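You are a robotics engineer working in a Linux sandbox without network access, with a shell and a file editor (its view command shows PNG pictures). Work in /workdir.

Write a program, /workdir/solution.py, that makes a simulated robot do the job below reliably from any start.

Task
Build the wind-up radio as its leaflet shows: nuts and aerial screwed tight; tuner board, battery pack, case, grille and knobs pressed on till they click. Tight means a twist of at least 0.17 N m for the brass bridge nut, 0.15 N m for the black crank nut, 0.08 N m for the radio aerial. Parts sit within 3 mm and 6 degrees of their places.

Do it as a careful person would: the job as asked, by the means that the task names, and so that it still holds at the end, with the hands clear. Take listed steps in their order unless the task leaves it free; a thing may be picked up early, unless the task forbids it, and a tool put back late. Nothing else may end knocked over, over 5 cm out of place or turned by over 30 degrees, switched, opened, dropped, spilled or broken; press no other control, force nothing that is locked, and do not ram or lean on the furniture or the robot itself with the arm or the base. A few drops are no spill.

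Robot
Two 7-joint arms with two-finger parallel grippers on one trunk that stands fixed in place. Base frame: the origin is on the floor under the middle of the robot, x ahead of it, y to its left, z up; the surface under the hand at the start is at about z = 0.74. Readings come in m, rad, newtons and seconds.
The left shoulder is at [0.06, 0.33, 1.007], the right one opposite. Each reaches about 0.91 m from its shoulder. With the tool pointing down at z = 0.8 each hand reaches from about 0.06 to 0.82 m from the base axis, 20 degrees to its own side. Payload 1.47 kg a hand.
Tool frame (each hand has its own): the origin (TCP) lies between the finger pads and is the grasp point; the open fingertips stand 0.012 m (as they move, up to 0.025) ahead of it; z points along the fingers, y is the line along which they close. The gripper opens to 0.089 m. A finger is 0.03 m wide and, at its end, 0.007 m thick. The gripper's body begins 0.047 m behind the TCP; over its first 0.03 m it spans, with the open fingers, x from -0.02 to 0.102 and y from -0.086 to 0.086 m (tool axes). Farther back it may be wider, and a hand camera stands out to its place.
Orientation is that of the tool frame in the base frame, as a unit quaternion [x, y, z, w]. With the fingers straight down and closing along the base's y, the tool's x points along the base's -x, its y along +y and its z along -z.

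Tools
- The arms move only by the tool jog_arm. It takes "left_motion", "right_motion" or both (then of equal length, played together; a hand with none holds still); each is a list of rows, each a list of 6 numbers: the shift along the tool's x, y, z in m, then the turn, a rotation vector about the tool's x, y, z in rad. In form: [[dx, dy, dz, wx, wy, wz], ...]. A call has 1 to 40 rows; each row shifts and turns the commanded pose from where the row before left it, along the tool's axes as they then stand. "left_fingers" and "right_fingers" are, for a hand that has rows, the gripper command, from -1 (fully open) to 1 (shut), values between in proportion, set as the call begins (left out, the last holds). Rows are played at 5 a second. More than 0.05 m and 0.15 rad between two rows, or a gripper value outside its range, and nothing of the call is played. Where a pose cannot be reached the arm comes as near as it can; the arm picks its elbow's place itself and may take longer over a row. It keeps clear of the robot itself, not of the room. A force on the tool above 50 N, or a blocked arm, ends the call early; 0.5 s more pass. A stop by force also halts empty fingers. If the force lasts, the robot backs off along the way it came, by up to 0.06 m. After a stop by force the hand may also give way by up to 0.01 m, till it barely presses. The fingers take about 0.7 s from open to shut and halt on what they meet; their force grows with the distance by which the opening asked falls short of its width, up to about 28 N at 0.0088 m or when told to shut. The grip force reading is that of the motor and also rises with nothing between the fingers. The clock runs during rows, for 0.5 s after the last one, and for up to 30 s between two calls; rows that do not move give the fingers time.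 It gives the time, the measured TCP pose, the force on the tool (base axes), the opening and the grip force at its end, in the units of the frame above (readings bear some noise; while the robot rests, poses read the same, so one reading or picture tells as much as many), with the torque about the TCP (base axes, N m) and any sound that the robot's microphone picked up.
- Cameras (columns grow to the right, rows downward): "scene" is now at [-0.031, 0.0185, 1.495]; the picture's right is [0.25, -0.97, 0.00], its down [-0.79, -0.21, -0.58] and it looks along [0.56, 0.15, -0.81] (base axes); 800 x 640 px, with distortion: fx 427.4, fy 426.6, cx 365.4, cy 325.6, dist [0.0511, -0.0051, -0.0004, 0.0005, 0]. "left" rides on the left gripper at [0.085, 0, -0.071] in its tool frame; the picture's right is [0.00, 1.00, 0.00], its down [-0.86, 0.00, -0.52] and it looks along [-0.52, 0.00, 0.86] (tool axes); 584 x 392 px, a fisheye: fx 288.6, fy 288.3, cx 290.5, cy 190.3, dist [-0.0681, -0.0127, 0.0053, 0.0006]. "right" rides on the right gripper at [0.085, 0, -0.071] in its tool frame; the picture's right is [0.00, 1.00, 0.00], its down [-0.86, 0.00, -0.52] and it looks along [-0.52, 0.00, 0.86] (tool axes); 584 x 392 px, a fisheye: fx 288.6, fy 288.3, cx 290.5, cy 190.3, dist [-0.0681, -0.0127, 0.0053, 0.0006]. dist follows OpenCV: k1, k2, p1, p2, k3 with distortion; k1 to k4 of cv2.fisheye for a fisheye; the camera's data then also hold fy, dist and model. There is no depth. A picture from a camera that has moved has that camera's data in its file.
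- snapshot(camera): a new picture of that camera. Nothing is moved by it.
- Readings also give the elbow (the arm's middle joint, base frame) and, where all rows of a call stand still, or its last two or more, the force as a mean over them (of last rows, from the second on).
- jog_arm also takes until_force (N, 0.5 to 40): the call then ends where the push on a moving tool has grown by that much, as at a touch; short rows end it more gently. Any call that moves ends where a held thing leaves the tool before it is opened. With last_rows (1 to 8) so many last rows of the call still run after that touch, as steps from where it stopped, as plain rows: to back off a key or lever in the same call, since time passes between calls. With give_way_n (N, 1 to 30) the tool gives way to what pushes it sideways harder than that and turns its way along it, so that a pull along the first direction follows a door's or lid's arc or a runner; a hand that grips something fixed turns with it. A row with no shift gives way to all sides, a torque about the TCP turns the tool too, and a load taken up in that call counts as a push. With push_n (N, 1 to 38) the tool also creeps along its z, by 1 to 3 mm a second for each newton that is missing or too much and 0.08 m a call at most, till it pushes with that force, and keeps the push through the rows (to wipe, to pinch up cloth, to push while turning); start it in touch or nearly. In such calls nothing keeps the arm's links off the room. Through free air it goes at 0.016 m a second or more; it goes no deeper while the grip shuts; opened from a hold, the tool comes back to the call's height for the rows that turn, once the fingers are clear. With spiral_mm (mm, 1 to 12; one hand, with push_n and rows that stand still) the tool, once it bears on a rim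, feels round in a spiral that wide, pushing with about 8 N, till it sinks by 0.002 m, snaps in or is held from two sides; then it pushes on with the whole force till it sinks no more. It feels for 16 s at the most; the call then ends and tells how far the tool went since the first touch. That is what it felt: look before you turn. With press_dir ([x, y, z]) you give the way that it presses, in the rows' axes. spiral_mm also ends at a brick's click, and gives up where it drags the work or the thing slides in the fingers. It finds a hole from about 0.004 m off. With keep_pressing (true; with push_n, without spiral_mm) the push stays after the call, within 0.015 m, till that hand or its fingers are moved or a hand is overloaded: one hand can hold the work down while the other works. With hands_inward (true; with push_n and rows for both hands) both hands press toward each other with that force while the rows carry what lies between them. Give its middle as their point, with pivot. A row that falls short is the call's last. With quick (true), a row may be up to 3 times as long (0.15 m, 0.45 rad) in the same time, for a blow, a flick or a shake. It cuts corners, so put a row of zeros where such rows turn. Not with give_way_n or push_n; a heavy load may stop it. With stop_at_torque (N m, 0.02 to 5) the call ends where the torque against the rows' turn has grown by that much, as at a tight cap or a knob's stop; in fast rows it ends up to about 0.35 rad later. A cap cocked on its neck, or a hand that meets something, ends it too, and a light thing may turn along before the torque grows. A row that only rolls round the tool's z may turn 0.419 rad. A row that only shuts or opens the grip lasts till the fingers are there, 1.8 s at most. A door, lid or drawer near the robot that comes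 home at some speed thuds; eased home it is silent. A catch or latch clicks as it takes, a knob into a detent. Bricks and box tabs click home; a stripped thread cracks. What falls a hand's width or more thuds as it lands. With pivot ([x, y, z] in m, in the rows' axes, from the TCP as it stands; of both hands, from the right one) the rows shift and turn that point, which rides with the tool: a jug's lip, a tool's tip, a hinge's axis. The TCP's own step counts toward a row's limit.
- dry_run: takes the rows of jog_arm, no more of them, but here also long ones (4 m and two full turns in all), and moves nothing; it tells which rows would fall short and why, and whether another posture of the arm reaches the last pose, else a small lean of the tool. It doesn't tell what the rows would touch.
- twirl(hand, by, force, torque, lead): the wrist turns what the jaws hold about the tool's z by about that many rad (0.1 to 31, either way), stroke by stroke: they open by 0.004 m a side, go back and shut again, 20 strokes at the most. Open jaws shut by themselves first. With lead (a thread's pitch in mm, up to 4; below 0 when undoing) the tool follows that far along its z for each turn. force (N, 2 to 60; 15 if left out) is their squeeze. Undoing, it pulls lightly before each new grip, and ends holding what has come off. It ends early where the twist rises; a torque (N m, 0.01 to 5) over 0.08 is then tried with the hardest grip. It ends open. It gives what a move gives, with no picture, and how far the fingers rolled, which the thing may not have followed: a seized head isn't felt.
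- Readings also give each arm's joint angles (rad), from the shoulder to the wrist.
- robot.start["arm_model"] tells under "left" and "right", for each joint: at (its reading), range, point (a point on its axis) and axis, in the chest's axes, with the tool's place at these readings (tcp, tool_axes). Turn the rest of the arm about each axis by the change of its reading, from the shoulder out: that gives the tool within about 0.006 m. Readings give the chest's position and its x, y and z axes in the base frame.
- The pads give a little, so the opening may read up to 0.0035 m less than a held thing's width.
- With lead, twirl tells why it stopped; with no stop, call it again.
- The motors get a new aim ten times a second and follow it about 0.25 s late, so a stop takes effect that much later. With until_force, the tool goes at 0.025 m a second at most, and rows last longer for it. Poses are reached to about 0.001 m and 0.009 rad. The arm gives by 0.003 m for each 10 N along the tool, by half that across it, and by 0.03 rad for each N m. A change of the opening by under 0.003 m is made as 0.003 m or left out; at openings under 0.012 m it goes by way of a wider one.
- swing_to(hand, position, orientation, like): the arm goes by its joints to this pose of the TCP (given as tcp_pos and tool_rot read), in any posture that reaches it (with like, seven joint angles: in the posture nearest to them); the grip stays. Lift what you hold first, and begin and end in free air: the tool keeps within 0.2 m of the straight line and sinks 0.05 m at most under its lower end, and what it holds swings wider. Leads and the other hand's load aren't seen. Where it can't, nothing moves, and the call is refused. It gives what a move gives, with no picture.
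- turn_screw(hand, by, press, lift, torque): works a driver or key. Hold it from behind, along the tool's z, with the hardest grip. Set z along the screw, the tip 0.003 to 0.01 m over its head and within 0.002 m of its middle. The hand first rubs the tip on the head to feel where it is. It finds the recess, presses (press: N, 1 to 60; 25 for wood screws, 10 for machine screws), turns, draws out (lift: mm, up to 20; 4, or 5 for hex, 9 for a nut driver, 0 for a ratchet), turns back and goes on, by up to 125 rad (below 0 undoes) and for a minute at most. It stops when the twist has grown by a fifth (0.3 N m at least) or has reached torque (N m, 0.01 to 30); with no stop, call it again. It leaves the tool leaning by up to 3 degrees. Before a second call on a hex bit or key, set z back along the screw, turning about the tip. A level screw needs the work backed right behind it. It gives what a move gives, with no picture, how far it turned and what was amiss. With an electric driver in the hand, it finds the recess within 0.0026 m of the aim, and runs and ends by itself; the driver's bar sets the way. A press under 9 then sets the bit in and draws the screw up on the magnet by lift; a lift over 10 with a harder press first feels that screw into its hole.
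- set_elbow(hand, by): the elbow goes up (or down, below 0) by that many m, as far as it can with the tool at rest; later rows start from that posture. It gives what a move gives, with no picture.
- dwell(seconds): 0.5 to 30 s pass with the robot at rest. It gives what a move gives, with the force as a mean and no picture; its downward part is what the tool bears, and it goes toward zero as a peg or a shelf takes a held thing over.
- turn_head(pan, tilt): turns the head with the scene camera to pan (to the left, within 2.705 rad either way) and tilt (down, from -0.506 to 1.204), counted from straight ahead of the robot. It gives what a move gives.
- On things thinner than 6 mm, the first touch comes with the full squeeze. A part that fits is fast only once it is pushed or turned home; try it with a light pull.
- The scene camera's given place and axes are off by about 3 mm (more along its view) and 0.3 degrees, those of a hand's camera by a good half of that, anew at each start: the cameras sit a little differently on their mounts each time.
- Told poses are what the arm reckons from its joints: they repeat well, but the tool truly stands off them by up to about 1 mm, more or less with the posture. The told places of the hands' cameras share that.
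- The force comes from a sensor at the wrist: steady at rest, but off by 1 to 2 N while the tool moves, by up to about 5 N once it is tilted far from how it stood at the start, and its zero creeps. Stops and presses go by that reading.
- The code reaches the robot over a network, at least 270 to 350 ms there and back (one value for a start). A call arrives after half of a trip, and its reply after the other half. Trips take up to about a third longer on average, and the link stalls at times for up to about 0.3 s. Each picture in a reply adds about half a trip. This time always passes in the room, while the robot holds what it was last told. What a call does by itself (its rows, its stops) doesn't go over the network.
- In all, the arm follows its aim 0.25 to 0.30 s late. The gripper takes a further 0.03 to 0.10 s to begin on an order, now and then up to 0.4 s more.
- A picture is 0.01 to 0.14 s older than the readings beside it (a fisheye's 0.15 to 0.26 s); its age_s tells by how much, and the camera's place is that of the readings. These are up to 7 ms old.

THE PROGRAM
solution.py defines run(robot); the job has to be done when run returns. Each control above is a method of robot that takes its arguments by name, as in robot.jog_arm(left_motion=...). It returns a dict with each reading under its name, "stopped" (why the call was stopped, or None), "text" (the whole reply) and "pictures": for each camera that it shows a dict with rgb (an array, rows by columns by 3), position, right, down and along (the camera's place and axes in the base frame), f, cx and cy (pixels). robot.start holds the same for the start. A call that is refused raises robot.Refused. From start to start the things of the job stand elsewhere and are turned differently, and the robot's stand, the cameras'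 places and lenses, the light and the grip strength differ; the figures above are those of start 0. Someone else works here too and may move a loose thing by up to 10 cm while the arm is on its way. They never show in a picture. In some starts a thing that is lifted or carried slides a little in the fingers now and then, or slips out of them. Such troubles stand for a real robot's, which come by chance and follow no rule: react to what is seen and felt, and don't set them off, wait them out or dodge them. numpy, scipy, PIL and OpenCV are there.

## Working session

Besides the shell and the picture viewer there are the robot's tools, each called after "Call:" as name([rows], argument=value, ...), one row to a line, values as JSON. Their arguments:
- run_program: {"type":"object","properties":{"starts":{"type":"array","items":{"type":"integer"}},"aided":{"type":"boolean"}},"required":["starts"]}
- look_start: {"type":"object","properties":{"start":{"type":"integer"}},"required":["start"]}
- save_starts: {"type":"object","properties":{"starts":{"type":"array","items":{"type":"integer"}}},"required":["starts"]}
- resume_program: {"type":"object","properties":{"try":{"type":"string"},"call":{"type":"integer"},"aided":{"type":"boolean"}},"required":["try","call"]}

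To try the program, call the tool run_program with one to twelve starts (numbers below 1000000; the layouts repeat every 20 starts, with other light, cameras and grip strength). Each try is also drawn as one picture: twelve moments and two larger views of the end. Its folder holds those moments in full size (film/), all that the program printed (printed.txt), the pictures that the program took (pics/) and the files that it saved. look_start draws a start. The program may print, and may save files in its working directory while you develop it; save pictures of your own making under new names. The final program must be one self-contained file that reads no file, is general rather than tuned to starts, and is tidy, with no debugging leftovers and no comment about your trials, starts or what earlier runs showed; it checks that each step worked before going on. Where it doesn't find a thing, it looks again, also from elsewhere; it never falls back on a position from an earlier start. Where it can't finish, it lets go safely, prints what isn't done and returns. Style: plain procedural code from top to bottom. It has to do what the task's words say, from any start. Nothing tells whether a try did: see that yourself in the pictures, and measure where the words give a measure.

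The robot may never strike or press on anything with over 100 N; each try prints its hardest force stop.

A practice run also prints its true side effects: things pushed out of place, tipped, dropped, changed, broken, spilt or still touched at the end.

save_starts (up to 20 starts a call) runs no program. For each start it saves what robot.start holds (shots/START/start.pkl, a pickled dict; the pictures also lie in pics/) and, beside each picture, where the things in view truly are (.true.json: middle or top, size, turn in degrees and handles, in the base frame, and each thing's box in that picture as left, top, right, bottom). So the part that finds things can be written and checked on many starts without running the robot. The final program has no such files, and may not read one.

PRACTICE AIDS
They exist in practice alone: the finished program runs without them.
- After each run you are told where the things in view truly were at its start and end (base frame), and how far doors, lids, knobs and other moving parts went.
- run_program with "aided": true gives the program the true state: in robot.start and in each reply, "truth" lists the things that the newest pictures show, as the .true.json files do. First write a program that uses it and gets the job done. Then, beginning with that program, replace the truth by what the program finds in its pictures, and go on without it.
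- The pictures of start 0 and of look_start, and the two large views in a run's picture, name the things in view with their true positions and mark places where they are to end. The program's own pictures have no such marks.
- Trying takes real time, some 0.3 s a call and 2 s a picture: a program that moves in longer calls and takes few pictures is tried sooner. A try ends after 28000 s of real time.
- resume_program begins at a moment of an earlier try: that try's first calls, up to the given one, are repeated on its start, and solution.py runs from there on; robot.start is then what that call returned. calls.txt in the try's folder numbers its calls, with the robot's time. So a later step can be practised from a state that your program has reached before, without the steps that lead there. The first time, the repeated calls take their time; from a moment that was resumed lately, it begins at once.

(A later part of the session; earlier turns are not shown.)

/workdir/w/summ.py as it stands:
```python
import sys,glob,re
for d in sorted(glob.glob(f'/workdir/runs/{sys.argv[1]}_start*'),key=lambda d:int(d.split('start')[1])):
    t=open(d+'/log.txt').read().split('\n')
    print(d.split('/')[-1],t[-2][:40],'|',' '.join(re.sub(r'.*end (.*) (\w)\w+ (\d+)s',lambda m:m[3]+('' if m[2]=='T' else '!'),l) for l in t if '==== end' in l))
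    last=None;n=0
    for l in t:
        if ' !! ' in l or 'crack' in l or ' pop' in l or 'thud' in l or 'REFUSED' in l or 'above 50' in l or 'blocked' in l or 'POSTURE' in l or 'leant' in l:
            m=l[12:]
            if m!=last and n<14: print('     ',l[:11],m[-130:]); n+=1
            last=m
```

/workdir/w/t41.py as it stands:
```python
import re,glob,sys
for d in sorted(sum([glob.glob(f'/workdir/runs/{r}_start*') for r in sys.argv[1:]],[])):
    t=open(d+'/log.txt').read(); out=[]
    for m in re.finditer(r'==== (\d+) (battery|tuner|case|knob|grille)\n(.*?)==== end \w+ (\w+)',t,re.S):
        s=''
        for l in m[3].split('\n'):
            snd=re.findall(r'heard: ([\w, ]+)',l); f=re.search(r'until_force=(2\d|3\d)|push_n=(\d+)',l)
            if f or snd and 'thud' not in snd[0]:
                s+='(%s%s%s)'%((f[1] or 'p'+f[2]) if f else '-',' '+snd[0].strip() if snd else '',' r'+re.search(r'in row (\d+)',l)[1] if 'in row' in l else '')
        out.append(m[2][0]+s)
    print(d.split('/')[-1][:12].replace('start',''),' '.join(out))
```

```bash
cd /workdir/w; python3 summ.py 024 | cut -c1-190; python3 t41.py 024 | cut -c1-250
```

```text
024_start60 1004 1848.4 cpu 194 rss 349 | 338 41 44 70 73 47 42 163 151 81 145 41 44 33 45 34 93 160 142
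        82  187.1 POSTURE right [ 0.07 -0.63  0.01  1.8  -0.05  1.22  0.08] [ 0.72 -0.41 -0.18  2.34 -0.26  0.88 -1.56]
        82  187.1  up to 16 N | stopped (right hand): the arm was blocked (forearm on something outside); the commanded pose is now the measured one
        83  190.5  . swing_to right  [ 450.  -180.1 1042.5] F [0.0, 0.0, 0.2] Tz 0.01 w88.8 the right forearm leant on something, up to 8 N
        90  200.9 !! dynamo: the dynamo isn't where it was
       273  519.1 POSTURE right [ 0.88 -0.05 -0.01  2.2  -0.    0.99 -1.7 ] [ 0.65 -0.04  0.22  2.19  0.01  1.   -1.71]
       802 1453.5 REFUSED swing_to it found no way there; nothing moved
       816 1476.4 !! crank: the hand found no way
       829 1498.4 REFUSED swing_to it found no way there; nothing moved
024_start62 1075 1985.8 cpu 222 rss 380 | 149 38 35 72 128 75 41 216 140 140 165 43 35 61 37 35 39 152 152
        61  140.6 POSTURE right [ 1.5  -0.06 -0.36  2.29 -0.25  0.71 -2.36] [ 1.31 -0.06 -0.18  2.29 -0.23  0.71 -2.38]
        88  203.1 POSTURE left [0.39 0.07 0.04 1.87 0.18 1.12 1.4 ] [0.24 0.08 0.2  1.86 0.16 1.12 1.41]
       237  461.3 !! red gear: the red gear isn't where it was
       244  473.6 POSTURE left [ 1.02  0.02 -0.22  2.17 -0.3   0.91 -1.65] [ 0.69  0.02  0.1   2.16 -0.31  0.92 -1.64]
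       903 1643.8 POSTURE left [ 0.85 -0.02 -0.06  2.16 -0.    1.    2.42] [ 0.5  -0.02  0.3   2.16  0.    1.    2.41]
024_start63 1210 2162.7 cpu 264 rss 430 | 73 42 39 79 403 64 42 200 144 69 134 32 38 54 53 60 34 182 178
       309  551.0 !! spacer: no way was found to take the spacer
       407  757.9 POSTURE right [ 0.59  0.03 -0.26  2.12 -0.26  1.08 -1.11] [ 0.32  0.03  0.02  2.12 -0.27  1.08 -1.09]
       413  766.2 POSTURE right [-0.05  0.06  0.11  2.09  0.24  1.12  0.99] [ 0.18  0.06 -0.12  2.08  0.26  1.13  0.98]
       547  987.8 POSTURE left [ 0.81  0.04 -0.01  2.1   0.    1.01  0.6 ] [ 0.65  0.03  0.15  2.1  -0.01  1.01  0.61]
       757 1350.7 POSTURE left [0.17 0.05 0.19 2.14 0.29 0.88 1.76] [ 0.4   0.05 -0.04  2.14  0.31  0.89  1.74]
024_start64  718 1378.9 cpu 206 rss 370 | 47 43 95 42 141 44 42 177 208 79 106 32 40 39 42 87!
       105  219.0 !! cream gear: the cream gear isn't where it was
       517  973.4 POSTURE left [ 1.12  0.13 -0.11  2.05 -0.27  0.84 -1.96] [ 0.97  0.13  0.05  2.05 -0.29  0.85 -1.95]
       705 1294.8 !! grille: the hand found no way
       718 1378.9 !! the hand found no way
024_start65 1108 1963.9 cpu 199 rss 372 | 258 43 211 46 65 46 35 178 158 86 165 33 40 57 34 36 44 149 140
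        78  153.3 !! dynamo: the dynamo slipped out of the fingers
       187  346.2 POSTURE left [0.07 0.01 0.19 2.13 0.19 1.18 0.7 ] [ 0.59  0.01 -0.33  2.13  0.19  1.18  0.7 ]
       257  456.4 !! cream gear: the cream gear slipped out of the fingers
       291  521.4 !! cream gear: the cream gear isn't where it was
       304  539.8 POSTURE left [ 0.09 -0.06  0.28  2.17  0.23  0.84  2.33] [ 0.27 -0.05  0.1   2.17  0.22  0.84  2.34]
       330  587.9 POSTURE left [ 0.83 -0.04 -0.31  2.2  -0.25  1.12 -0.92] [ 0.53 -0.04 -0.01  2.2  -0.24  1.12 -0.93]
      1019 1795.6 POSTURE left [-0.38  0.08  0.34  1.92  0.63  1.22  1.32] [-0.2   0.08  0.15  1.92  0.64  1.22  1.31]
024_start67  534 1001.3 cpu 119 rss 352 | 68 43 40 48 56 67 39 167 164 179 77!
       343  629.8 POSTURE left [ 0.34  0.06 -0.04  2.06  0.    1.02 -0.05] [ 0.16  0.06  0.15  2.06 -0.01  1.02 -0.03]
       532  992.7 REFUSED swing_to it found no way there; nothing moved
       534 1001.3 !! tuner: the hand found no way
       534 1001.3 !! the hand found no way
024_start68 1466 2696.9 cpu 270 rss 370 | 80 83 82 37 70 43 33 231 147 73 137 39 41 69 41 40 35 641 527
        68  149.0 POSTURE right [ 1.15 -0.06 -0.22  2.26 -0.12  0.89  1.  ] [ 0.99 -0.07 -0.06  2.26 -0.11  0.88  1.  ]
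        74  159.1 POSTURE right [ 1.26 -0.   -0.26  2.18 -0.3   0.97 -1.45] [ 0.97  0.    0.03  2.18 -0.31  0.97 -1.44]
       128  257.9 !! dynamo: the dynamo isn't where it was
       579 1051.9 POSTURE left [-0.28 -0.01  0.13  2.2   0.08  0.87 -0.72] [-0.06 -0.01 -0.09  2.21  0.08  0.87 -0.72]
       585 1062.5 POSTURE left [-0.63 -0.07  0.45  2.3   0.29  0.74  2.25] [-0.43 -0.07  0.25  2.3   0.26  0.74  2.27]
       591 1074.7 POSTURE left [ 0.31 -0.02 -0.3   2.22 -0.3   0.83 -1.89] [-0.19 -0.01  0.2   2.22 -0.29  0.83 -1.9 ]
       912 1656.0 !! aerial: the aerial doesn't sit on its place
       971 1768.5 REFUSED swing_to it found no way there; nothing moved
      1018 1846.8 !! aerial: the aerial doesn't sit on its place
      1087 1979.0 POSTURE left [ 0.39 -0.01  0.24  2.19  0.28  0.83  2.03] [ 0.22 -0.01  0.41  2.18  0.28  0.84  2.03]
      1244 2284.8 POSTURE left [ 0.38  0.03  0.22  2.33  1.65 -0.75 -0.56] [ 0.2   0.03  0.4   2.33  1.65 -0.75 -0.57]
      1255 2300.4 REFUSED swing_to it found no way there; nothing moved
      1256 2300.4 !! black nut: the hand found no way
      1287 2363.7 POSTURE left [ 0.4   0.02  0.19  2.33  1.64 -0.74 -0.57] [ 0.24  0.02  0.36  2.33  1.64 -0.74 -0.57]
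024_start70  949 1748.5 cpu 175 rss 353 | 183 42 77 33 72 77 38 164 154 84 238 39 49 30 41 38 34 157 134
        37   96.8 !! dynamo: the dynamo isn't where it was
        94  194.3 REFUSED swing_to it found no way there; nothing moved
       570 1049.4 !! tuner: the hand found no way
024_start72  981 1837.7 cpu 190 rss 380 | 109 83 44 39 45 47 37 185 144 79 139 37 40 38 38 34 42 401 141
        56  132.5 !! dynamo: the dynamo isn't where it was
       475  871.2 POSTURE left [ 1.15 -0.02 -0.29  2.21 -0.32  0.93 -1.57] [ 1.39 -0.02 -0.53  2.21 -0.32  0.93 -1.57]
       482  886.0 POSTURE left [ 1.65  0.09 -0.37  2.29 -1.08  1.27  2.32] [ 1.49  0.08 -0.21  2.28 -1.09  1.28  2.33]
       758 1403.1 !! aerial: the aerial didn't go onto its place
       824 1518.9 POSTURE right [ 1.08  0.02 -0.26  2.13 -0.29  0.95 -1.63] [ 0.59  0.02  0.24  2.13 -0.3   0.95 -1.62]
024_start76  920 1539.1 cpu 184 rss 371 | 49 41 98 144 39 43 36 165 133 158 136 40 67 36 40 37 37 129!
       105  208.8 !! cream gear: the cream gear isn't where it was
       532  922.5 !! battery: the battery met no clip, so it is upside down
       560  977.9 POSTURE left [0.01 0.   0.12 2.22 0.72 1.23 0.96] [ 0.34  0.   -0.21  2.22  0.72  1.23  0.96]
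       839 1447.7 !! aerial: no hand has room to turn the aerial
024_start77  922 1755.9 cpu 183 rss 353 | 290 39 43 90 45 45 40 167 146 79 150 34 36 33 52 41 33 156 174
        45  112.7 Tz 0.02 w0.0 heard: thud | stopped in row 12 (left hand): the held thing left the tool; the commanded pose is now the measured one
        45  112.7 !! dynamo: the dynamo slipped out of the fingers
024_start89 1055 1968.9 cpu 213 rss 355 | 69 46 41 41 70 43 38 199 151 428 182 35 38 39 42 40 98 150 162
       158  309.0 POSTURE left [-0.08 -0.    0.26  2.17  0.27  1.08  1.09] [ 0.14 -0.    0.04  2.16  0.27  1.08  1.09]
       222  416.9 POSTURE left [ 0.97  0.05 -0.    2.08  0.    1.01  1.3 ] [ 0.74  0.04  0.24  2.09 -0.01  1.01  1.31]
       429  792.1 POSTURE left [ 0.    0.05 -0.25  2.53 -2.17 -1.13  0.6 ] [-0.2   0.05 -0.05  2.53 -2.18 -1.12  0.61]
       439  804.8 REFUSED swing_to it found no way there; nothing moved
       440  804.8 !! battery: the hand found no way
       472  867.6 POSTURE left [ 0.8  -0.15 -0.52  2.46 -0.31 -1.06  0.72] [ 1.89 -0.78 -1.15  2.48  0.08 -0.97 -0.25]
       485  889.2 REFUSED swing_to it found no way there; nothing moved
       486  889.2 !! battery: the hand found no way
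       528  968.0 REFUSED swing_to it found no way there; nothing moved
       529  968.0 !! battery: the hand found no way
       563 1037.1 !! battery: the battery isn't where it was
       570 1050.4 POSTURE right [ 1.3   0.05 -0.18  2.17 -0.2   0.72 -2.41] [ 1.05  0.05  0.07  2.17 -0.22  0.73 -2.4 ]
       781 1443.9 POSTURE right [ 1.17  0.12 -0.    1.99  0.    1.03  0.8 ] [ 1.02  0.12  0.15  2.   -0.02  1.03  0.82]
       861 1581.2 REFUSED swing_to it found no way there; nothing moved
024_60 b(p8)(p1)(26 snap r15) t(26 snap r11) c(26 snap r9) k(26 snap r13) k(p8)(p1)(26 snap r10) g(26 snap r13)
024_62 b(26 snap r17) t(26 snap r15) c(26 snap r10) k(p8)(p1)(p8)(p1)(p8 r6)(p1)(26 snap r15) k(26 snap r13) g(26 snap r14)
024_63 b(26 snap r19) t(26 snap r14) c(26 snap r12) k(p8)(p1)(p8)(p1)(26 snap r17) k(p8)(p1)(p8)(p1)(26 snap r16) g(26 r17)(37 snap r21)
024_64 b(p8)(p1)(26 snap r16) t(26 snap r13) c(26 snap r11) k(26 snap r16) k(26 snap) g
024_65 b(26 snap) t(26 snap r16) c(26 snap r11) k(p8)(p1)(p8)(p1)(p8 r6)(p1)(26 snap r14) k(p8)(p1)(26 snap r12) g(26 snap r14)
024_67 b(p8)(p1)(26 snap r16) t
024_68 b(26 snap r18) t(26 snap r14) c(26 snap r10) k(p8)(p1)(p8)(p1)(p8 r6)(p1)(26 snap r14) k(26 snap r16) g(26 snap r14)
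024_70 b(26 snap r20) t(26 snap) c(26 snap r10) k(26 snap r12) k(p8)(p1)(26 snap r15) g(26 snap r13)
024_72 b(26 snap r20) t(26 snap r14) c(26 snap r12) k(26 snap r15) k(26 snap r13) g(26 snap r13)
024_76 b(p8)(p1)(26 snap r16) t(26 snap) c(26 r12)(37 snap r17) k(26 snap r12) k(p8)(p1)(26 snap r16) g(26 snap r14)
024_77 b(p8)(p1)(26 snap r20) t(26 snap r13) c(26 snap r10) k(26 snap r12) k(p8)(p1)(p8)(p1)(26 snap r13) g(26 r16)(- snap)
024_89 b(p8)(p1)(26 snap r18) t(p8)(p1)(26 snap r12) c(26 snap r9) k(26 snap r15) k(26 snap r14) g(p8)(p1)(26 snap r12)
```

```bash
cd /workdir/w; grep -n "" ../runs/024_start67/log.txt | tail -45 | head -30 | cut -c1-220; echo; tail -62 ../runs/024_start64/log.txt | head -30 | cut -c1-220; echo; grep -A22 "==== 17" ../runs/024_start76/log.txt | tail -1; grep -B22 -m1 "no hand has room" ../runs/024_start76/log.txt | cut -c1-220
```

```text
503: 501  930.3  . swing_to right  [279.6 216.5 926.3] F [0.8, 0.0, -0.1] Tz 0.04 w88.8 
504: 503  932.7  . jog_arm right motion=5 [277.4 216.1 845.5] F [0.4, 0.3, 0.0] Tz 0.03 w88.8 
505: 506  936.4  . jog_arm right motion=4 [277.5 215.8 926. ] F [0.6, 0.2, -0.1] Tz 0.03 w88.8 
506: 507  940.8  . swing_to right  [280.5 212.5 924.2] F [0.4, 0.2, 0.2] Tz 0.02 w88.8 
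507: 509  942.8  . jog_arm right motion=4 [280.6 211.8 844.9] F [0.2, 0.3, 0.2] Tz 0.02 w88.8 
508: 512  946.1  . jog_arm right motion=2 [281.2 211.6 923.8] F [0.8, -0.1, 0.0] Tz 0.01 w88.8 
509: 513  949.1  . swing_to right  [283.8 237.  925.4] F [0.4, 0.6, -0.1] Tz 0.02 w88.8 
510: 515  951.2  . jog_arm right motion=4 [283.9 236.3 846.6] F [0.3, 0.5, 0.0] Tz 0.03 w88.8 
511: 517  952.7 recognised tuner[272. 230. 749.] tilt109 c1.8 s0.50?; missing []
512: 517  952.7 plan tuner[272. 230. 749.] tilt109 c1.8 s0.50 left cost 13.4  w64 th90 tip[-1. -3. 22.] pick -19 put 60 tilt30 [0.33 0.1 ] 10s
513: 518  968.4  . jog_arm left motion=1 fingers=-0.676 [ 200.2  600.1 1119.9] F [-0.3, 0.1, 1.0] Tz 0.01 w74.9 
514: 519  970.5  . jog_arm right motion=2 [284.2 236.1 925.6] F [0.5, 0.4, 0.0] Tz 0.02 w88.8 
515: 520  973.5  . swing_to right  [ 439.5 -310.5 1349.3] F [-0.4, 0.2, 0.2] Tz -0.01 w88.8 
516: 521  976.5  . swing_to left  [ 516.9  512.2 1195.2] F [-0.6, -0.1, 1.2] Tz -0.01 w74.9 
517: 522  979.1  . swing_to left  [266.  238.  932.2] F [-0.3, -0.2, 1.2] Tz 0.04 w74.9 
518: 524  981.6  . jog_arm left motion=6 [266.9 237.8 805.2] F [-0.2, 0.2, 1.1] Tz 0.02 w74.9 
519: 526  982.9 refit tuner[272. 230. 749.] tilt109 c1.5 s0.54 [ 0.4  0.2 -0. ]
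520: 527  984.8  . jog_arm left motion=1 [268.1 236.7 799.5] F [-0.3, -0.3, 1.2] Tz 0.05 w74.9 
521: 528  987.4  . jog_arm left motion=5 until_force=5.0 [274.6 227.8 767.4] F [0.1, 0.0, 1.1] Tz 0.03 w74.9 
522: 529  989.3  . jog_arm left motion=1 fingers=1.0 [274.7 227.9 767.7] F [0.2, -0.1, 2.0] Tz 0.03 w64.3 
523: 530  990.9  . jog_arm left motion=3 [275.3 228.  792.3] F [-0.1, 0.0, 0.5] Tz 0.03 w64.3 
524: 531  992.7  . jog_arm left motion=4 [275.  229.3 937.8] F [-0.3, 0.2, 0.7] Tz 0.03 w64.3 
525: 532  992.7 REFUSED swing_to it found no way there; nothing moved
526: 534 1001.3  . jog_arm left motion=34 [450.2 298.9 946.5] F [-0.3, 0.1, 0.5] Tz 0.0 w64.3 
527: 534 1001.3 !! tuner: the hand found no way
528: 534 1001.3 !! tuner: the hand found no way
529: 534 1001.3 !! tuner: the hand found no way
530: 534 1001.3 !! tuner: the hand found no way
531: 534 1001.3 !! tuner: the hand found no way
532: 534 1001.3 !! tuner: the hand found no way

 699 1280.8 load knob 0.62 [5.12 5.05 5.05] [ 0. -0.  0.] [-0.  0.  0.]
 699 1280.8 radio 0.52 [ 0.  -0.8  0.3] [-0.  -0.   0.1]
 700 1283.2  . jog_arm left motion=1 [581.3 199.6 861.7] F [0.1, 0.8, -0.6] Tz 0.01 w24.5 
 700 1283.2 height 15.5
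 701 1285.1  . jog_arm left motion=4 until_force=4.0 [581.7 198.9 848.3] F [0.8, 0.2, -0.2] Tz 0.01 w24.5 stopped in row 4 (left hand): touch
 701 1285.1 height 2.1
 701 1285.1 height 2.1
 702 1289.3  . jog_arm left motion=16 until_force=26 [583.  197.6 840.5] F [-4.9, 1.4, 24.4] Tz 0.04 w24.5 heard: snap
 703 1291.0  . jog_arm left motion=1 fingers=0.216 [582.9 197.7 840.4] F [0.4, 0.1, -0.1] Tz 0.01 w34.4 
 704 1292.2  . jog_arm left motion=2 [580.5 200.4 855.9] F [-0.5, 0.1, -0.4] Tz 0.0 w34.4 
 704 1292.2 ==== end knob True 42s
 704 1292.2 saved s15
 704 1292.2 ==== 15 grille
 704 1292.2 plan grille[390. 329. 746.] tilt0 c2.1 s0.84 left cost 2.3  w58 th0 tip[0. 0. 4.] pick 0 1s
 705 1294.8  . jog_arm left motion=1 fingers=-0.527 [580.5 199.9 855.9] F [0.1, 0.8, -0.7] Tz 0.0 w68.4 
 705 1294.8 !! grille: the hand found no way
 705 1294.8 plan grille[390. 329. 746.] tilt0 c2.1 s0.84 left cost 2.9  w58 th0 tip[0. 0. 4.] pick 0 1s
 706 1297.2  . jog_arm left motion=1 fingers=-0.527 [580.5 199.9 855.9] F [0.0, 0.9, -0.7] Tz 0.0 w68.4 
 706 1297.2 !! grille: the hand found no way
 706 1297.2 plan grille[390. 329. 746.] tilt0 c2.1 s0.84 left cost 3.6  w58 th0 tip[0. 0. 4.] pick 0 1s
 707 1299.7  . jog_arm left motion=1 fingers=-0.527 [580.6 199.9 855.9] F [0.1, 0.9, -0.6] Tz 0.0 w68.4 
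 707 1299.7 !! grille: the hand found no way
 707 1299.7 plan grille[390. 329. 746.] tilt0 c2.1 s0.84 right cost 1.9 RESCUE w58 th12 tip[-0.  2.  4.] pick 12 put 12 tilt0 [0.42 0.26] 6s
 708 1307.7  . jog_arm right motion=1 fingers=-0.419 [ 440.1 -309.7 1350.2] F [0.3, -1.2, -1.3] Tz 0.14 w63.5 
 708 1307.7 !! grille: the hand found no way
 708 1307.7 plan grille[390. 329. 746.] tilt0 c2.1 s0.84 left cost 4.2  w58 th0 tip[0. 0. 4.] pick 0 1s
 709 1310.1  . jog_arm left motion=1 fingers=-0.527 [580.5 199.9 855.9] F [0.0, 1.0, -0.6] Tz 0.0 w68.4 
 709 1310.1 !! grille: the hand found no way
 709 1310.1 plan grille[390. 329. 746.] tilt0 c2.1 s0.84 left cost 5.1  w58 th0 tip[0. 0. 4.] pick 0 1s
 710 1312.5  . jog_arm left motion=1 fingers=-0.527 [580.5 199.9 855.9] F [-0.1, 0.8, -0.7] Tz 0.0 w68.4 

 839 1447.7 refit aerial[514. 357. 874.] tilt0 c0.4 s0.65 [-0.1 -0.1  0.3]
 818 1405.2 plan aerial[ 617. -155.  798.] tilt0 c0.6 s0.57 left cost 2.4  w6 th20 tip[ 3.  0. 61.] pick 20 10s
 819 1417.2  . jog_arm left motion=1 fingers=0.649 [559.  215.4 877.7] F [-0.7, -0.7, -0.1] Tz -0.01 w15.6 
 820 1418.5  . jog_arm left motion=2 [558.7 215.4 947.6] F [-0.8, -0.7, -0.1] Tz 0.0 w15.6 
 821 1421.2  . swing_to left  [ 604.6 -132.9  950.4] F [-0.7, -0.9, 0.1] Tz 0.06 w15.6 
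 823 1424.0  . jog_arm left motion=4 [ 603.7 -136.5  882.6] F [-0.7, -0.7, 0.0] Tz 0.05 w15.6 
 825 1425.3 refit aerial[ 617. -155.  798.] tilt0 c1.0 s0.62 [-0.3  0.5  0. ]
 826 1426.9  . jog_arm left motion=1 [ 604.6 -135.5  876.9] F [-0.6, -1.0, -0.1] Tz 0.06 w15.6 
 827 1430.4  . jog_arm left motion=6 until_force=5.0 [ 614.6 -149.8  829.8] F [-0.8, -1.2, -0.2] Tz 0.07 w15.6 
 828 1431.6  . jog_arm left motion=1 fingers=1.0 [ 614.5 -150.   829.5] F [-0.8, -1.1, 0.0] Tz 0.07 w6.8 
 829 1433.1  . jog_arm left motion=3 [ 614.3 -150.2  854.7] F [-0.8, -0.7, -0.3] Tz 0.06 w6.8 
 831 1437.9  . jog_arm left motion=18 [510.1 361.6 935.2] F [-0.5, -1.2, -0.1] Tz 0.06 w6.8 
 833 1439.3 load aerial 0.43 [2.58 2.53 2.53] [-0.6 -0.1 -0.1] [-0.  0. -0.]
 833 1439.3 radio 0.66 [ 0.3 -0.   0. ] [ 0.  -0.  -0.1]
 834 1441.8  . jog_arm left motion=2 [511.3 361.9 915.3] F [-0.6, -1.0, -0.1] Tz 0.05 w6.8 
 834 1441.8 height 14.8
 835 1443.5  . jog_arm left motion=4 until_force=4.0 [511.4 361.5 905.5] F [-0.5, -1.1, 0.3] Tz 0.05 w6.8 stopped in row 3 (left hand): touch
 835 1443.5 height 4.9
 835 1443.5 height 4.9
 836 1444.7  . jog_arm left motion=1 fingers=0.649 [511.4 361.5 905.5] F [-0.7, -0.9, -0.1] Tz 0.05 w16.0 
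 837 1446.4  . jog_arm left motion=4 [502.3 378.4 958.1] F [-0.6, -1.0, -0.2] Tz 0.05 w16.0 
 839 1447.7 radio 0.65 [ 0.1 -0.2  0.1] [-0.  -0.   0.1]
 839 1447.7 refit aerial[514. 357. 874.] tilt0 c0.4 s0.65 [-0.1 -0.1  0.3]
 839 1447.7 arc no hand has room to turn the aerial
```

```bash
cd /workdir/w; cat src/f_plan.py; cat fake.py
```

```text
# ---------------------------------------------------------------------------------------------------- planning


def step(kind, x, y, z, entry, slack=4.5, finish="set"):
    """A part's place on the chassis, the height at which it first meets what takes it, how far over its place it may
    come to rest when lightly set in (all in mm), and how it is made fast."""
    return SimpleNamespace(kind=kind, place=frame(np.array([x, y, z]) * MM), entry=(entry - z) * MM, slack=slack * MM, finish=finish)


STEPS = [step("dynamo", 41.2, 35, 11.7, 21.5), step("drum", -50, 35, 12, 111),
         step("cream gear", -15, 35, 11.7, 54.5), step("red gear", 15, 35, 11.7, 54.5),
         step("spacer", -92, 35, 11.7, 64.5), step("spacer", 74, 35, 11.7, 64.5), step("bridge", -9, 35, 47, 111),
         step("brass nut", -92, 35, 53, 64.5, 8.7, "screw"), step("brass nut", 74, 35, 53, 64.5, 8.7, "screw"),
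         step("battery", 94, -35, 12, 27.7, 12, "press"), step("tuner", 20, -35, 23.7, 32.5, 4.5, "press"),
         step("speaker", -68, -35, 11.7, 21.5), step("case", 0, 0, 11.7, 52, 4.5, "press"),
         step("knob", -3, -31, 75.3, 85, 5, "press"), step("knob", 43, -31, 75.3, 85, 5, "press"),
         step("grille", -68, -35, 75, 80.7, 4.6, "press"), step("crank", -50, 35, 92, 111),
         step("aerial", 98, 45, 75.7, 85.7, 7.2, "screw"), step("black nut", -50, 35, 101, 111, 8, "screw")]

# Where a part may be pinched: the width, the direction of the pads' faces in degrees from its x, the upright line
# (x, y, z0, z1) midway between the pads in mm, and how much speaks against it.
HANDLES = {"dynamo": [(27.6, 0, 0, 0, 0, 21.8, 0)], "drum": [(16, 0, 0, 0, 14, 80, 0)], "spacer": [(15.6, 0, 0, 0, 0, 35.2, 0)],
           "cream gear": [(42.8, 0, 0, 0, 15, 24, 0), (12.8, 0, 0, 0, 24, 34.2, 0.5), (17.6, 0, 0, 0, 0, 15, 0.5)],
           "red gear": [(38.4, 0, 0, 0, 24, 33, 0), (13.2, 0, 0, 0, 0, 14.5, 0.5)], "bridge": [(26, 0, 1, 0, 0, 6, 0)],
           "brass nut": [(24, 0, 0, 0, 3, 14.2, 0)], "black nut": [(24.6, 0, 0, 0, 0, 16, 0)],
           "battery": [(28, 0, -2, 0, 1, 49, 0), (28, 0, 2, 0, 1, 49, 0), (14, 90, 0, 0, 1, 49, 0.3)],
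           "tuner": [(64.4, 90, -0.7, 4, 3, 17.6, 0), (51.6, 90, 0, 4, 20, 61, 0.5), (19.6, 90, -23, 4, 4.5, 19.6, 2),
                     (16.8, 90, 23, 4, 4.5, 17.6, 2.5)], "case": [(20, 0, 0, 16.5, 63, 78, 0)],
           "speaker": [(55.6, 0, 0, 0, 41.7, 48.3, 0), (32, 0, 0, 0, 0, 20, 0)],
           "knob": [(24.8, 0, 0, 0, 0, 15.8, 0)], "grille": [(57.8, 0, 0, 0, 0, 12.3, 0)],
           "crank": [(23.6, 0, 0, 0, 0, 8.6, 0), (13.4, 0, 26, 0, 0, 8.4, 0.5), (67.4, 90, 21.9, 0, 0, 8.4, 4)],
           "aerial": [(15.4, 0, 0, 0, 10, 31, 0), (5.6, 0, 0, 0, 31, 84, 0.5)]}
# From what slant, in degrees, a part that is let go on the table still comes to stand upright.
SLANTS = {"dynamo": 30, "drum": 20, "cream gear": 10, "red gear": 5, "spacer": 10, "brass nut": 20, "black nut": 25,
          "tuner": 35, "speaker": 10, "knob": 25, "grille": 75, "crank": 25, "bridge": 0, "case": 0}
PAD = np.array([14.7, 36]) * MM
PAD_PLACES = [(0, 1.3), (0, 5), (0, 9), (-11, 4), (11, 4), (-7, 7), (7, 7)]
REGRIP = 5.0


@functools.cache
def grips(kind):
    """All ways to hold this kind of thing: the tool's poses in its frame, the widths, and how insecure they are."""
    poses, widths, costs = [], [], []
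    for width, side, x, y, z0, z1, dislike in HANDLES[kind]:
        tip, line = tip_reach(width * MM), np.linspace([x, y, z0], [x, y, z1], 40) * MM
        corners = np.array(list(itertools.product((-PAD[0], PAD[0]), np.array([-1, 1]) * (width / 2 * MM + GAP), [tip])))
        anchors = np.linspace([x, y, z0 + 3], [x, y, z1 - 3], int(np.clip((z1 - z0) / 3, 2, 5))) * MM
        for yaw, lean in itertools.product((side, side + 180), range(0, 360, 10)):
            axes = pointing(np.radians(yaw), np.radians(lean))
            for anchor, (aside, depth) in itertools.product(anchors, PAD_PLACES):
                pose = frame(anchor - axes @ [aside * MM, 0, tip - depth * MM], axes)
                touch, hull = carry(inverse(pose), line), carry(inverse(pose), HULLS[kind])
                held = (z1 - z0) * np.mean((np.abs(touch[:, 0]) < PAD[0] - MM) & (np.abs(touch[:, 2] - tip + PAD[1] / 2) < PAD[1] / 2))
                beyond = np.abs(hull[:, 1]) - width / 2 * MM
                in_the_way = ((beyond > 0.6 * MM) & (np.abs(hull[:, 0]) < PAD[0] + 1.5 * MM)
                              & ((beyond < GAP + 0.015) | (hull[:, 2] < tip - 0.035)))
                if (held > min(6.5, 0.65 * (z1 - z0)) and (depth > 2 or lean % 180 == 0) and hull[:, 2].min() > -43 * MM
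                        and not (in_the_way & (hull[:, 2] < tip + MM)).any()
                        and clearance(SHAPES[kind], carry(pose, corners)).min() > MM):
                    poses.append(pose)
                    widths.append(width * MM)
                    costs.append(dislike + 0.03 * abs(aside) + 6 / min(held, 20) + 0.5 / depth + 0.6 * (lean > 0)
                                 + 5 * (length(hull - CAMERA[:3, 3]).min() < 0.065))
    return SimpleNamespace(poses=np.array(poses), widths=np.array(widths), costs=np.array(costs), gap=GAP)


def pinches(kind, pose):
    """Like grips, but any way at all to pinch a thing from above as it lies, with the fingers barely open."""
    closings = [pose[:3, 2], *(pose @ spins(kind)[:12])[:, :3, 1]] if kind in ROUND else pose[:3, :3].T
    centre, ticks, poses, widths, costs = middle(kind, pose), np.arange(-54, 55) * MM, [], [], []
    for closing, lean in itertools.product(closings, np.radians(range(-48, 49, 12))):
        if abs(closing[2]) > 0.5:
            continue
        along = rot(lean * closing) @ unit(closing * closing[2] - UP)
        axes = np.column_stack([np.cross(closing, along), closing, along])
        plane = centre + ticks[:, None, None] * axes[:, 0] + ticks[:, None] * along
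        faces = [0.2 - cast_at(SHAPES[kind], pose, plane + 0.2 * side * closing, -side * closing)[0] for side in (1, -1)]
        faces = np.maximum.accumulate(np.maximum(faces, -1), 2)
        held, swept = maximum_filter1d(faces, 23, 1)[:, ::4, :-5:2], maximum_filter1d(faces, 35, 1)[:, ::4, 5::2]
        top = ((carry(pose, HULLS[kind]) - centre) @ along).min()
        for row, column in np.argwhere((held > -1).all(0) & (swept - held < 0.3 * MM).all(0) & (held.sum(0) < OPEN - 6 * MM)):
            aside, tip, width = ticks[4 * row], ticks[2 * column + 4], round(held[:, row, column].sum(), 3)
            if tip - top < 0.05:
                place = centre + axes @ [aside, -np.diff(held[:, row, column])[0] / 2, tip - tip_reach(width)]
                poses += [inverse(pose) @ frame(place, axes * [side, side, 1]) for side in (1, -1)]
                widths += [width] * 2
                costs += [80 * np.hypot(aside, tip - 8 * MM)] * 2
    return SimpleNamespace(poses=np.reshape(poses, (-1, 4, 4)), widths=np.array(widths), costs=np.array(costs), gap=2.5 * MM)


def spins(kind):
    """The turns about its axis that leave a thing looking the same."""
    count = 24 if kind in ROUND else 2 if kind == "battery" else 1
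    return np.array([frame(axes=rot([0, 0, 2 * np.pi * i / count])) for i in range(count)])


def levelled(kind, pose):
    """The pose of a round thing spun till its y is level."""
    return pose @ frame(axes=rot([0, 0, np.arctan2(pose[2, 1], pose[2, 0]) * (kind in ROUND)]))


def backed(tools, by):
    return tools @ frame([0, 0, -by])


def awkwardness(job, grip, poses, chosen, ground):
    """For each pose of the thing and each chosen grip: the tool's pose, and how much it leans and is crowded."""
    tools = (poses[:, None] @ grip.poses[chosen]).reshape(-1, 4, 4)
    widths = np.tile(grip.widths[chosen], len(poses))
    lean = np.arccos(np.clip(-tools[:, 2, 2], -1, 1))
    cost = np.where((lean < 1.13) & (np.abs(tools[:, 2, 1]) < 0.5), 1.2 * lean ** 2 + 6 * tools[:, 2, 1] ** 2, np.inf)
    for width, back in itertools.product(set(widths), (0, 0.02, 0.04)):
        rows = np.flatnonzero(np.isfinite(cost) & (widths == width) & ((lean > 0.1) | (back == 0)))
        for some in np.array_split(rows, len(rows) // 300 + 1):
            cost[some] += crowding(job, backed(tools[some], back), width, ground, grip.gap) * (0.1 if back else 1)
    return tools, cost


def effort(job, grip, poses, chosen, ground, rise=0.09):
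    """What it costs each hand, at each pose of the thing and by each chosen grip, to hold it there and lift it."""
    tools, cost = awkwardness(job, grip, poses, chosen, ground)
    costs, rows = np.tile(cost, (2, 1)), np.flatnonzero(np.isfinite(cost))
    for (side, hand), some in itertools.product(enumerate(HANDS), np.array_split(rows, len(rows) // 500 + 1)):
        costs[side, some] += np.maximum(*(postures(job, hand, there, ground)[1] for there in (
            tools[some], frame([0, 0, rise]) @ tools[some]))) / 2
    return costs.reshape(2, len(poses), len(chosen))


def layings(kind):
    """The ways to put a thing down: its axes when let go, the number of the rest that it falls into, and the risk."""
    ways = []
    stands = [rest @ spin[:3, :3] for rest in rests(kind)[kind not in SLANTS:] for spin in spins(kind)[::12 if kind in ROUND else 1]]
    for number, stand in enumerate(stands):
        upright = stand[2, 2] > 0.99
        most = SLANTS[kind] if upright else 0 if stand[2, 2] < -0.99 else 20
        for slant, axis in itertools.product(range(-most, most + 1, 5), np.eye(3)[kind in ROUND:2]):
            ways.append((rot(np.radians(slant) * axis) @ stand, number, 2 * (slant / (most + 5)) ** 2 + 1.5 * (not upright)))
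    return stands, *map(np.array, zip(*ways))


def free_spots(job, thing, goal):
    """Some roomy places on the table on the way from the thing to its goal, and what speaks against each."""
    free = job.open_ground & job.table & (heights([other for other in job.things if other is not thing]) < TABLE + MM)
    room = cv2.distanceTransform(np.uint8(free), cv2.DIST_L2, 5)[::5, ::5].ravel() * CELL - min(RADII[thing.kind], 0.035)
    places = GROUND[::5, ::5].reshape(-1, 2)
    cost = np.where(room > 0.012, 25 * np.maximum(0.06 - room, 0) + 8 * np.maximum(np.abs(places[:, 0] - 0.45) - 0.13, 0)
                    + 2 * length(places - thing.pose[:2, 3]) + 3 * length(places - goal[:2, 3]), np.inf)
    spots = []
    while len(spots) < 14 and np.isfinite(cost.min()):
        spots.append((places[cost.argmin()], cost.min()))
        cost[length(places - spots[-1][0]) < 0.065] = np.inf
    return spots


def seats(job, step):
    """The poses in which a part sits rightly."""
    return job.chassis.pose @ step.place @ spins(step.kind)


def final_effort(job, step, ground):
    """For each hand and grip, what it costs to put the part in. Under a press, it slides up between the fingers."""
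    grip = grips(step.kind)
    lean = np.arccos(np.clip(-grip.poses[:, 2, 2], -1, 1))
    allowed = np.flatnonzero(lean < (0.55 if step.kind in SLANTS else 1.13))
    poses = frame([0, 0, -3 * MM if step.finish == "press" else -0.5 * MM]) @ seats(job, step)
    costs = np.full((2, len(lean)), np.inf)
    costs[:, allowed] = effort(job, grip, poses, allowed, ground, step.entry + 0.045).min(1)
    return costs + grip.costs + 2 * lean


def move_plan(cost, side, grip, number, pose, laying=None):
    """A way to go on with a part: the hand, its grip on the part, the part's pose as that grip sees it, and the pose
    in which to lay it down afresh (None if it goes straight to its place)."""
    return SimpleNamespace(cost=cost, hand=HANDS[side], grip=grip.poses[number], width=grip.widths[number], gap=grip.gap,
                           pose=pose, laying=laying)


def taking_effort(job, grip, poses, chosen, ground):
    """The effort of taking a part, which grows the more the try is like one that has failed."""
    costs = effort(job, grip, poses, chosen, ground)
    for hand, failed in job.failures:
        likeness = np.einsum("pij,gjk,ik->pg", poses[:, :3, :3], grip.poses[chosen, :3, :3], failed[:3, :3])
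        costs[HANDS.index(hand)] += 0.5 + 2.5 * np.exp(3 * (likeness - 3)) + 0.5 * job.random.random(likeness.shape)
    return costs


def plan(job, thing, step):
    """The best way to go on with a part: straight to its place, by way of the table, or just out of a tight spot."""
    kind, ground, grip = thing.kind, terrain(job, thing), grips(thing.kind)
    poses = levelled(kind, thing.pose) @ spins(kind)[:12 if kind in ROUND else 1]
    final, spots, plans = final_effort(job, step, ground), free_spots(job, thing, seats(job, step)[0]), []
    chosen = np.flatnonzero(np.isfinite(final).any(0))
    direct = taking_effort(job, grip, poses, chosen, ground) + final[:, None, chosen]
    if np.isfinite(direct).any():
        side, spin, number = np.unravel_index(direct.argmin(), direct.shape)
        plans.append(move_plan(direct.min(), side, grip, chosen[number], poses[spin]))
    if spots and direct.min(initial=np.inf) > final.min() + REGRIP + 3:
        plans += detours(job, kind, poses, final, spots, ground)
    if spots and (not plans or len(job.failures) % 4 == 3):
        plans = rescues(job, kind, poses[0], spots, ground) or plans
    if not plans:
        thing.sure = False
        raise Trouble(f"no way was found to take the {kind}")
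    return min(plans, key=lambda plan: plan.cost)


def laid_out(kind, attitude, spots):
    """The poses of a thing with this attitude on the table, at each spot and turned twelve ways about the vertical."""
    lying = np.array([resting(kind, yaw @ attitude, (0, 0), TABLE) for yaw in rot(np.outer(np.arange(12) * np.pi / 6, UP))])
    return np.concatenate([frame([*place, 0]) @ lying for place, _ in spots])


def laying_effort(job, kind, grip, number, start, lying, ground):
    """What it costs each hand to bring a part by this grip from its start to each of these poses on the table."""
    turn = 3 - np.trace(lying[:, :3, :3] @ start[:3, :3].T, axis1=1, axis2=2)
    taken = (ground[2][cells(placed(lying, SKINS[kind]))] > TABLE + MM).any(1)
    return effort(job, grip, lying, [number], ground)[..., 0] + np.where(taken, np.inf, 0.15 * turn)


def detours(job, kind, poses, final, spots, ground):
    """Good plans for laying a part down so that it can be taken better."""
    grip, plans = grips(kind), []
    stands, axes, outcomes, risks = layings(kind)
    every, bare = np.arange(len(grip.costs)), [np.full_like(ground[0], TABLE)] * 4

    def on_bare_table(attitudes):
        lying = np.array([resting(kind, attitude, (0.5, 0.2), TABLE) for attitude in attitudes])
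        return awkwardness(job, grip, lying, every, bare)[1].reshape(len(lying), -1)

    taking, laying, onward = on_bare_table(stands), on_bare_table(axes) + risks[:, None] + grip.costs + REGRIP, final
    for _ in range(3):
        prospects = laying + (taking + onward.min(0)).min(1)[outcomes, None]
        onward = np.minimum(final, prospects.min(0) + REGRIP)
    chosen = np.flatnonzero(np.isfinite(prospects.min(0)))
    first = taking_effort(job, grip, poses, chosen, ground)

    @functools.cache
    def afterwards(outcome):
        costs = taking[outcome] + onward
        numbers = np.unique(np.argsort(costs + 0.3 * job.random.random(costs.shape))[:, :8])
        costs = effort(job, grip, laid_out(kind, stands[outcome], spots), numbers, ground) + onward[:, None, numbers]
        costs = costs.min((0, 2)).reshape(len(spots), -1) + [[cost] for _, cost in spots]
        return costs.min(1).repeat(costs.shape[1]) if kind in ROUND and abs(stands[outcome][2, 2]) > 0.99 else costs.ravel()

    hopes = first.min(1) + prospects.min(0)[chosen]
    for side, column in zip(*np.unravel_index(np.argsort(hopes.ravel())[:40], hopes.shape)):
        if hopes[side, column] >= min([plan.cost for plan in plans] + [np.inf]) - 4:
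            break
        number, start = chosen[column], poses[first[side, :, column].argmin()]
        for way in np.argsort(prospects[:, number])[:4]:
            if np.isfinite(prospects[way, number]):
                lying = laid_out(kind, axes[way], spots)
                costs = (laying_effort(job, kind, grip, number, start, lying, ground)[side] + afterwards(outcomes[way])
                         + first[side, :, column].min() + risks[way] + grip.costs[number] + REGRIP)
                if np.isfinite(costs.min()):
                    plans.append(move_plan(costs.min(), side, grip, number, start, lying[costs.argmin()]))
    return plans


def rescues(job, kind, pose, spots, ground):
    """Good plans for picking a part out of a tight spot, to lay it down in the open just as it is."""
    grip, lying, plans = pinches(kind, pose), laid_out(kind, pose[:3, :3], spots), []
    first = taking_effort(job, grip, pose[None], np.arange(len(grip.costs)), ground)[:, 0] + grip.costs
    for side, number in zip(*np.unravel_index(np.argsort(first.ravel())[:20], first.shape)):
        costs = (laying_effort(job, kind, grip, number, pose, lying, ground)[side] + first[side, number]
                 + np.repeat([cost for _, cost in spots], len(lying) // len(spots)))
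        if np.isfinite(costs.min()):
            plans.append(move_plan(costs.min(), side, grip, number, pose, lying[costs.argmin()]))
    return plans
from show import *
class Refused(Exception): pass
class Fake:
    Refused=Refused
    def __init__(s,job): s.job=job; s.log=[]; s.minroom=1
    def put(s,h,j):
        T=limb(s.job,h,j)[0]; return {f'{h}_tcp_pos':T[:3,3],f'{h}_tool_rot':Rotation.from_matrix(T[:3,:3]).as_quat(),f'{h}_joint angles':j,'text':'','stopped':None}
    def run(s,k):
        h='left' if 'left_motion' in k else 'right'; T=tool(s.job,h); way=[]
        for r in k[h+'_motion']: T=T@frame(r[:3],rot(r[3:])); way.append(T)
        return h,track(s.job,h,angles(s.job,h),way)
    def jog_arm(s,**k):
        h,J=s.run(k); s.log.append('j%d'%(len(J)-1)); r=s.put(h,J[-1])
        if h+'_fingers' in k: r[h+'_grip_width']=max((1-k[h+'_fingers'])/2*OPEN,s.job.held.width if s.job.held else 0)
        return r
    def dry_run(s,**k): h,J=s.run(k); return {'text':'' if within_limits(J*MIRRORED[h],.08).all() else 'short'}
    def swing_to(s,hand,position,orientation,like):
        s.log.append('S'); T=frame(position,Rotation.from_quat(orientation).as_matrix()); return s.put(hand,track(s.job,hand,like,[T,T])[-1])
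def trial(path,k,verbose=False):
    job=loadjob(f'{path}/s{k}'); st=STEPS[k]; job.robot=R=Fake(job); ts=[t for t in loose(job) if t.kind==st.kind]
    if not ts: return 'none'
    t=ts[0]; stage='plan'
    try:
        w=plan(job,t,st); h=w.hand; t.hand,t.width=h,w.width; G=w.pose@w.grip; set_fingers(job,h,w.width+2*w.gap); R.log=[]
        stage='pick'; travel(job,h,backed(G,stand_off(t,G))); R.log.append('|'); move(job,h,G); t.in_hand=inverse(w.grip); job.held=t; set_fingers(job,h,0); move(job,h,raised(G,.025)); R.log[-3:]=[]
        if w.laying is not None: stage='lay'; travel(job,h,raised(w.laying,.025)@w.grip)
        else:
            stage='put'; tools=seats(job,st)@w.grip; n,_=best_tool(job,tools,[h],t.width,st.entry+.025); travel(job,h,raised(tools[n],st.entry+.025))
        return h[0]+' '+''.join(R.log)
    except Trouble as e: return f'FAIL {stage} {e} '+''.join(R.log)
if __name__=='__main__':
    for path in sys.argv[1:]:
        path,*ks=path.split(':')
        for k in map(int,ks) if ks else range(19):
            if os.path.exists(f'../runs/{path}/s{k}.pkl'): print(path,k,STEPS[k].kind,trial(path,k),flush=True)
```

```bash
cd /workdir/runs; ls 024_start60; sed -n 80,84p 024_start60/calls.txt | cut -c1-300; sed -n '/^  76 /,/^  84 /p' 024_start60/log.txt | cut -c1-260
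```

```text
calls.txt
end.pkl
film
film.png
log.txt
pics
printed.txt
s0.pkl
s1.pkl
s10.pkl
s11.pkl
s12.pkl
s13.pkl
s14.pkl
s15.pkl
s16.pkl
s17.pkl
s18.pkl
s2.pkl
s3.pkl
s4.pkl
s5.pkl
s6.pkl
s7.pkl
s8.pkl
s9.pkl
solution.py
v
80 183.7 s jog_arm
81 185.0 s jog_arm
82 187.1 s swing_to
83 190.5 s swing_to
84 192.2 s swing_to
```

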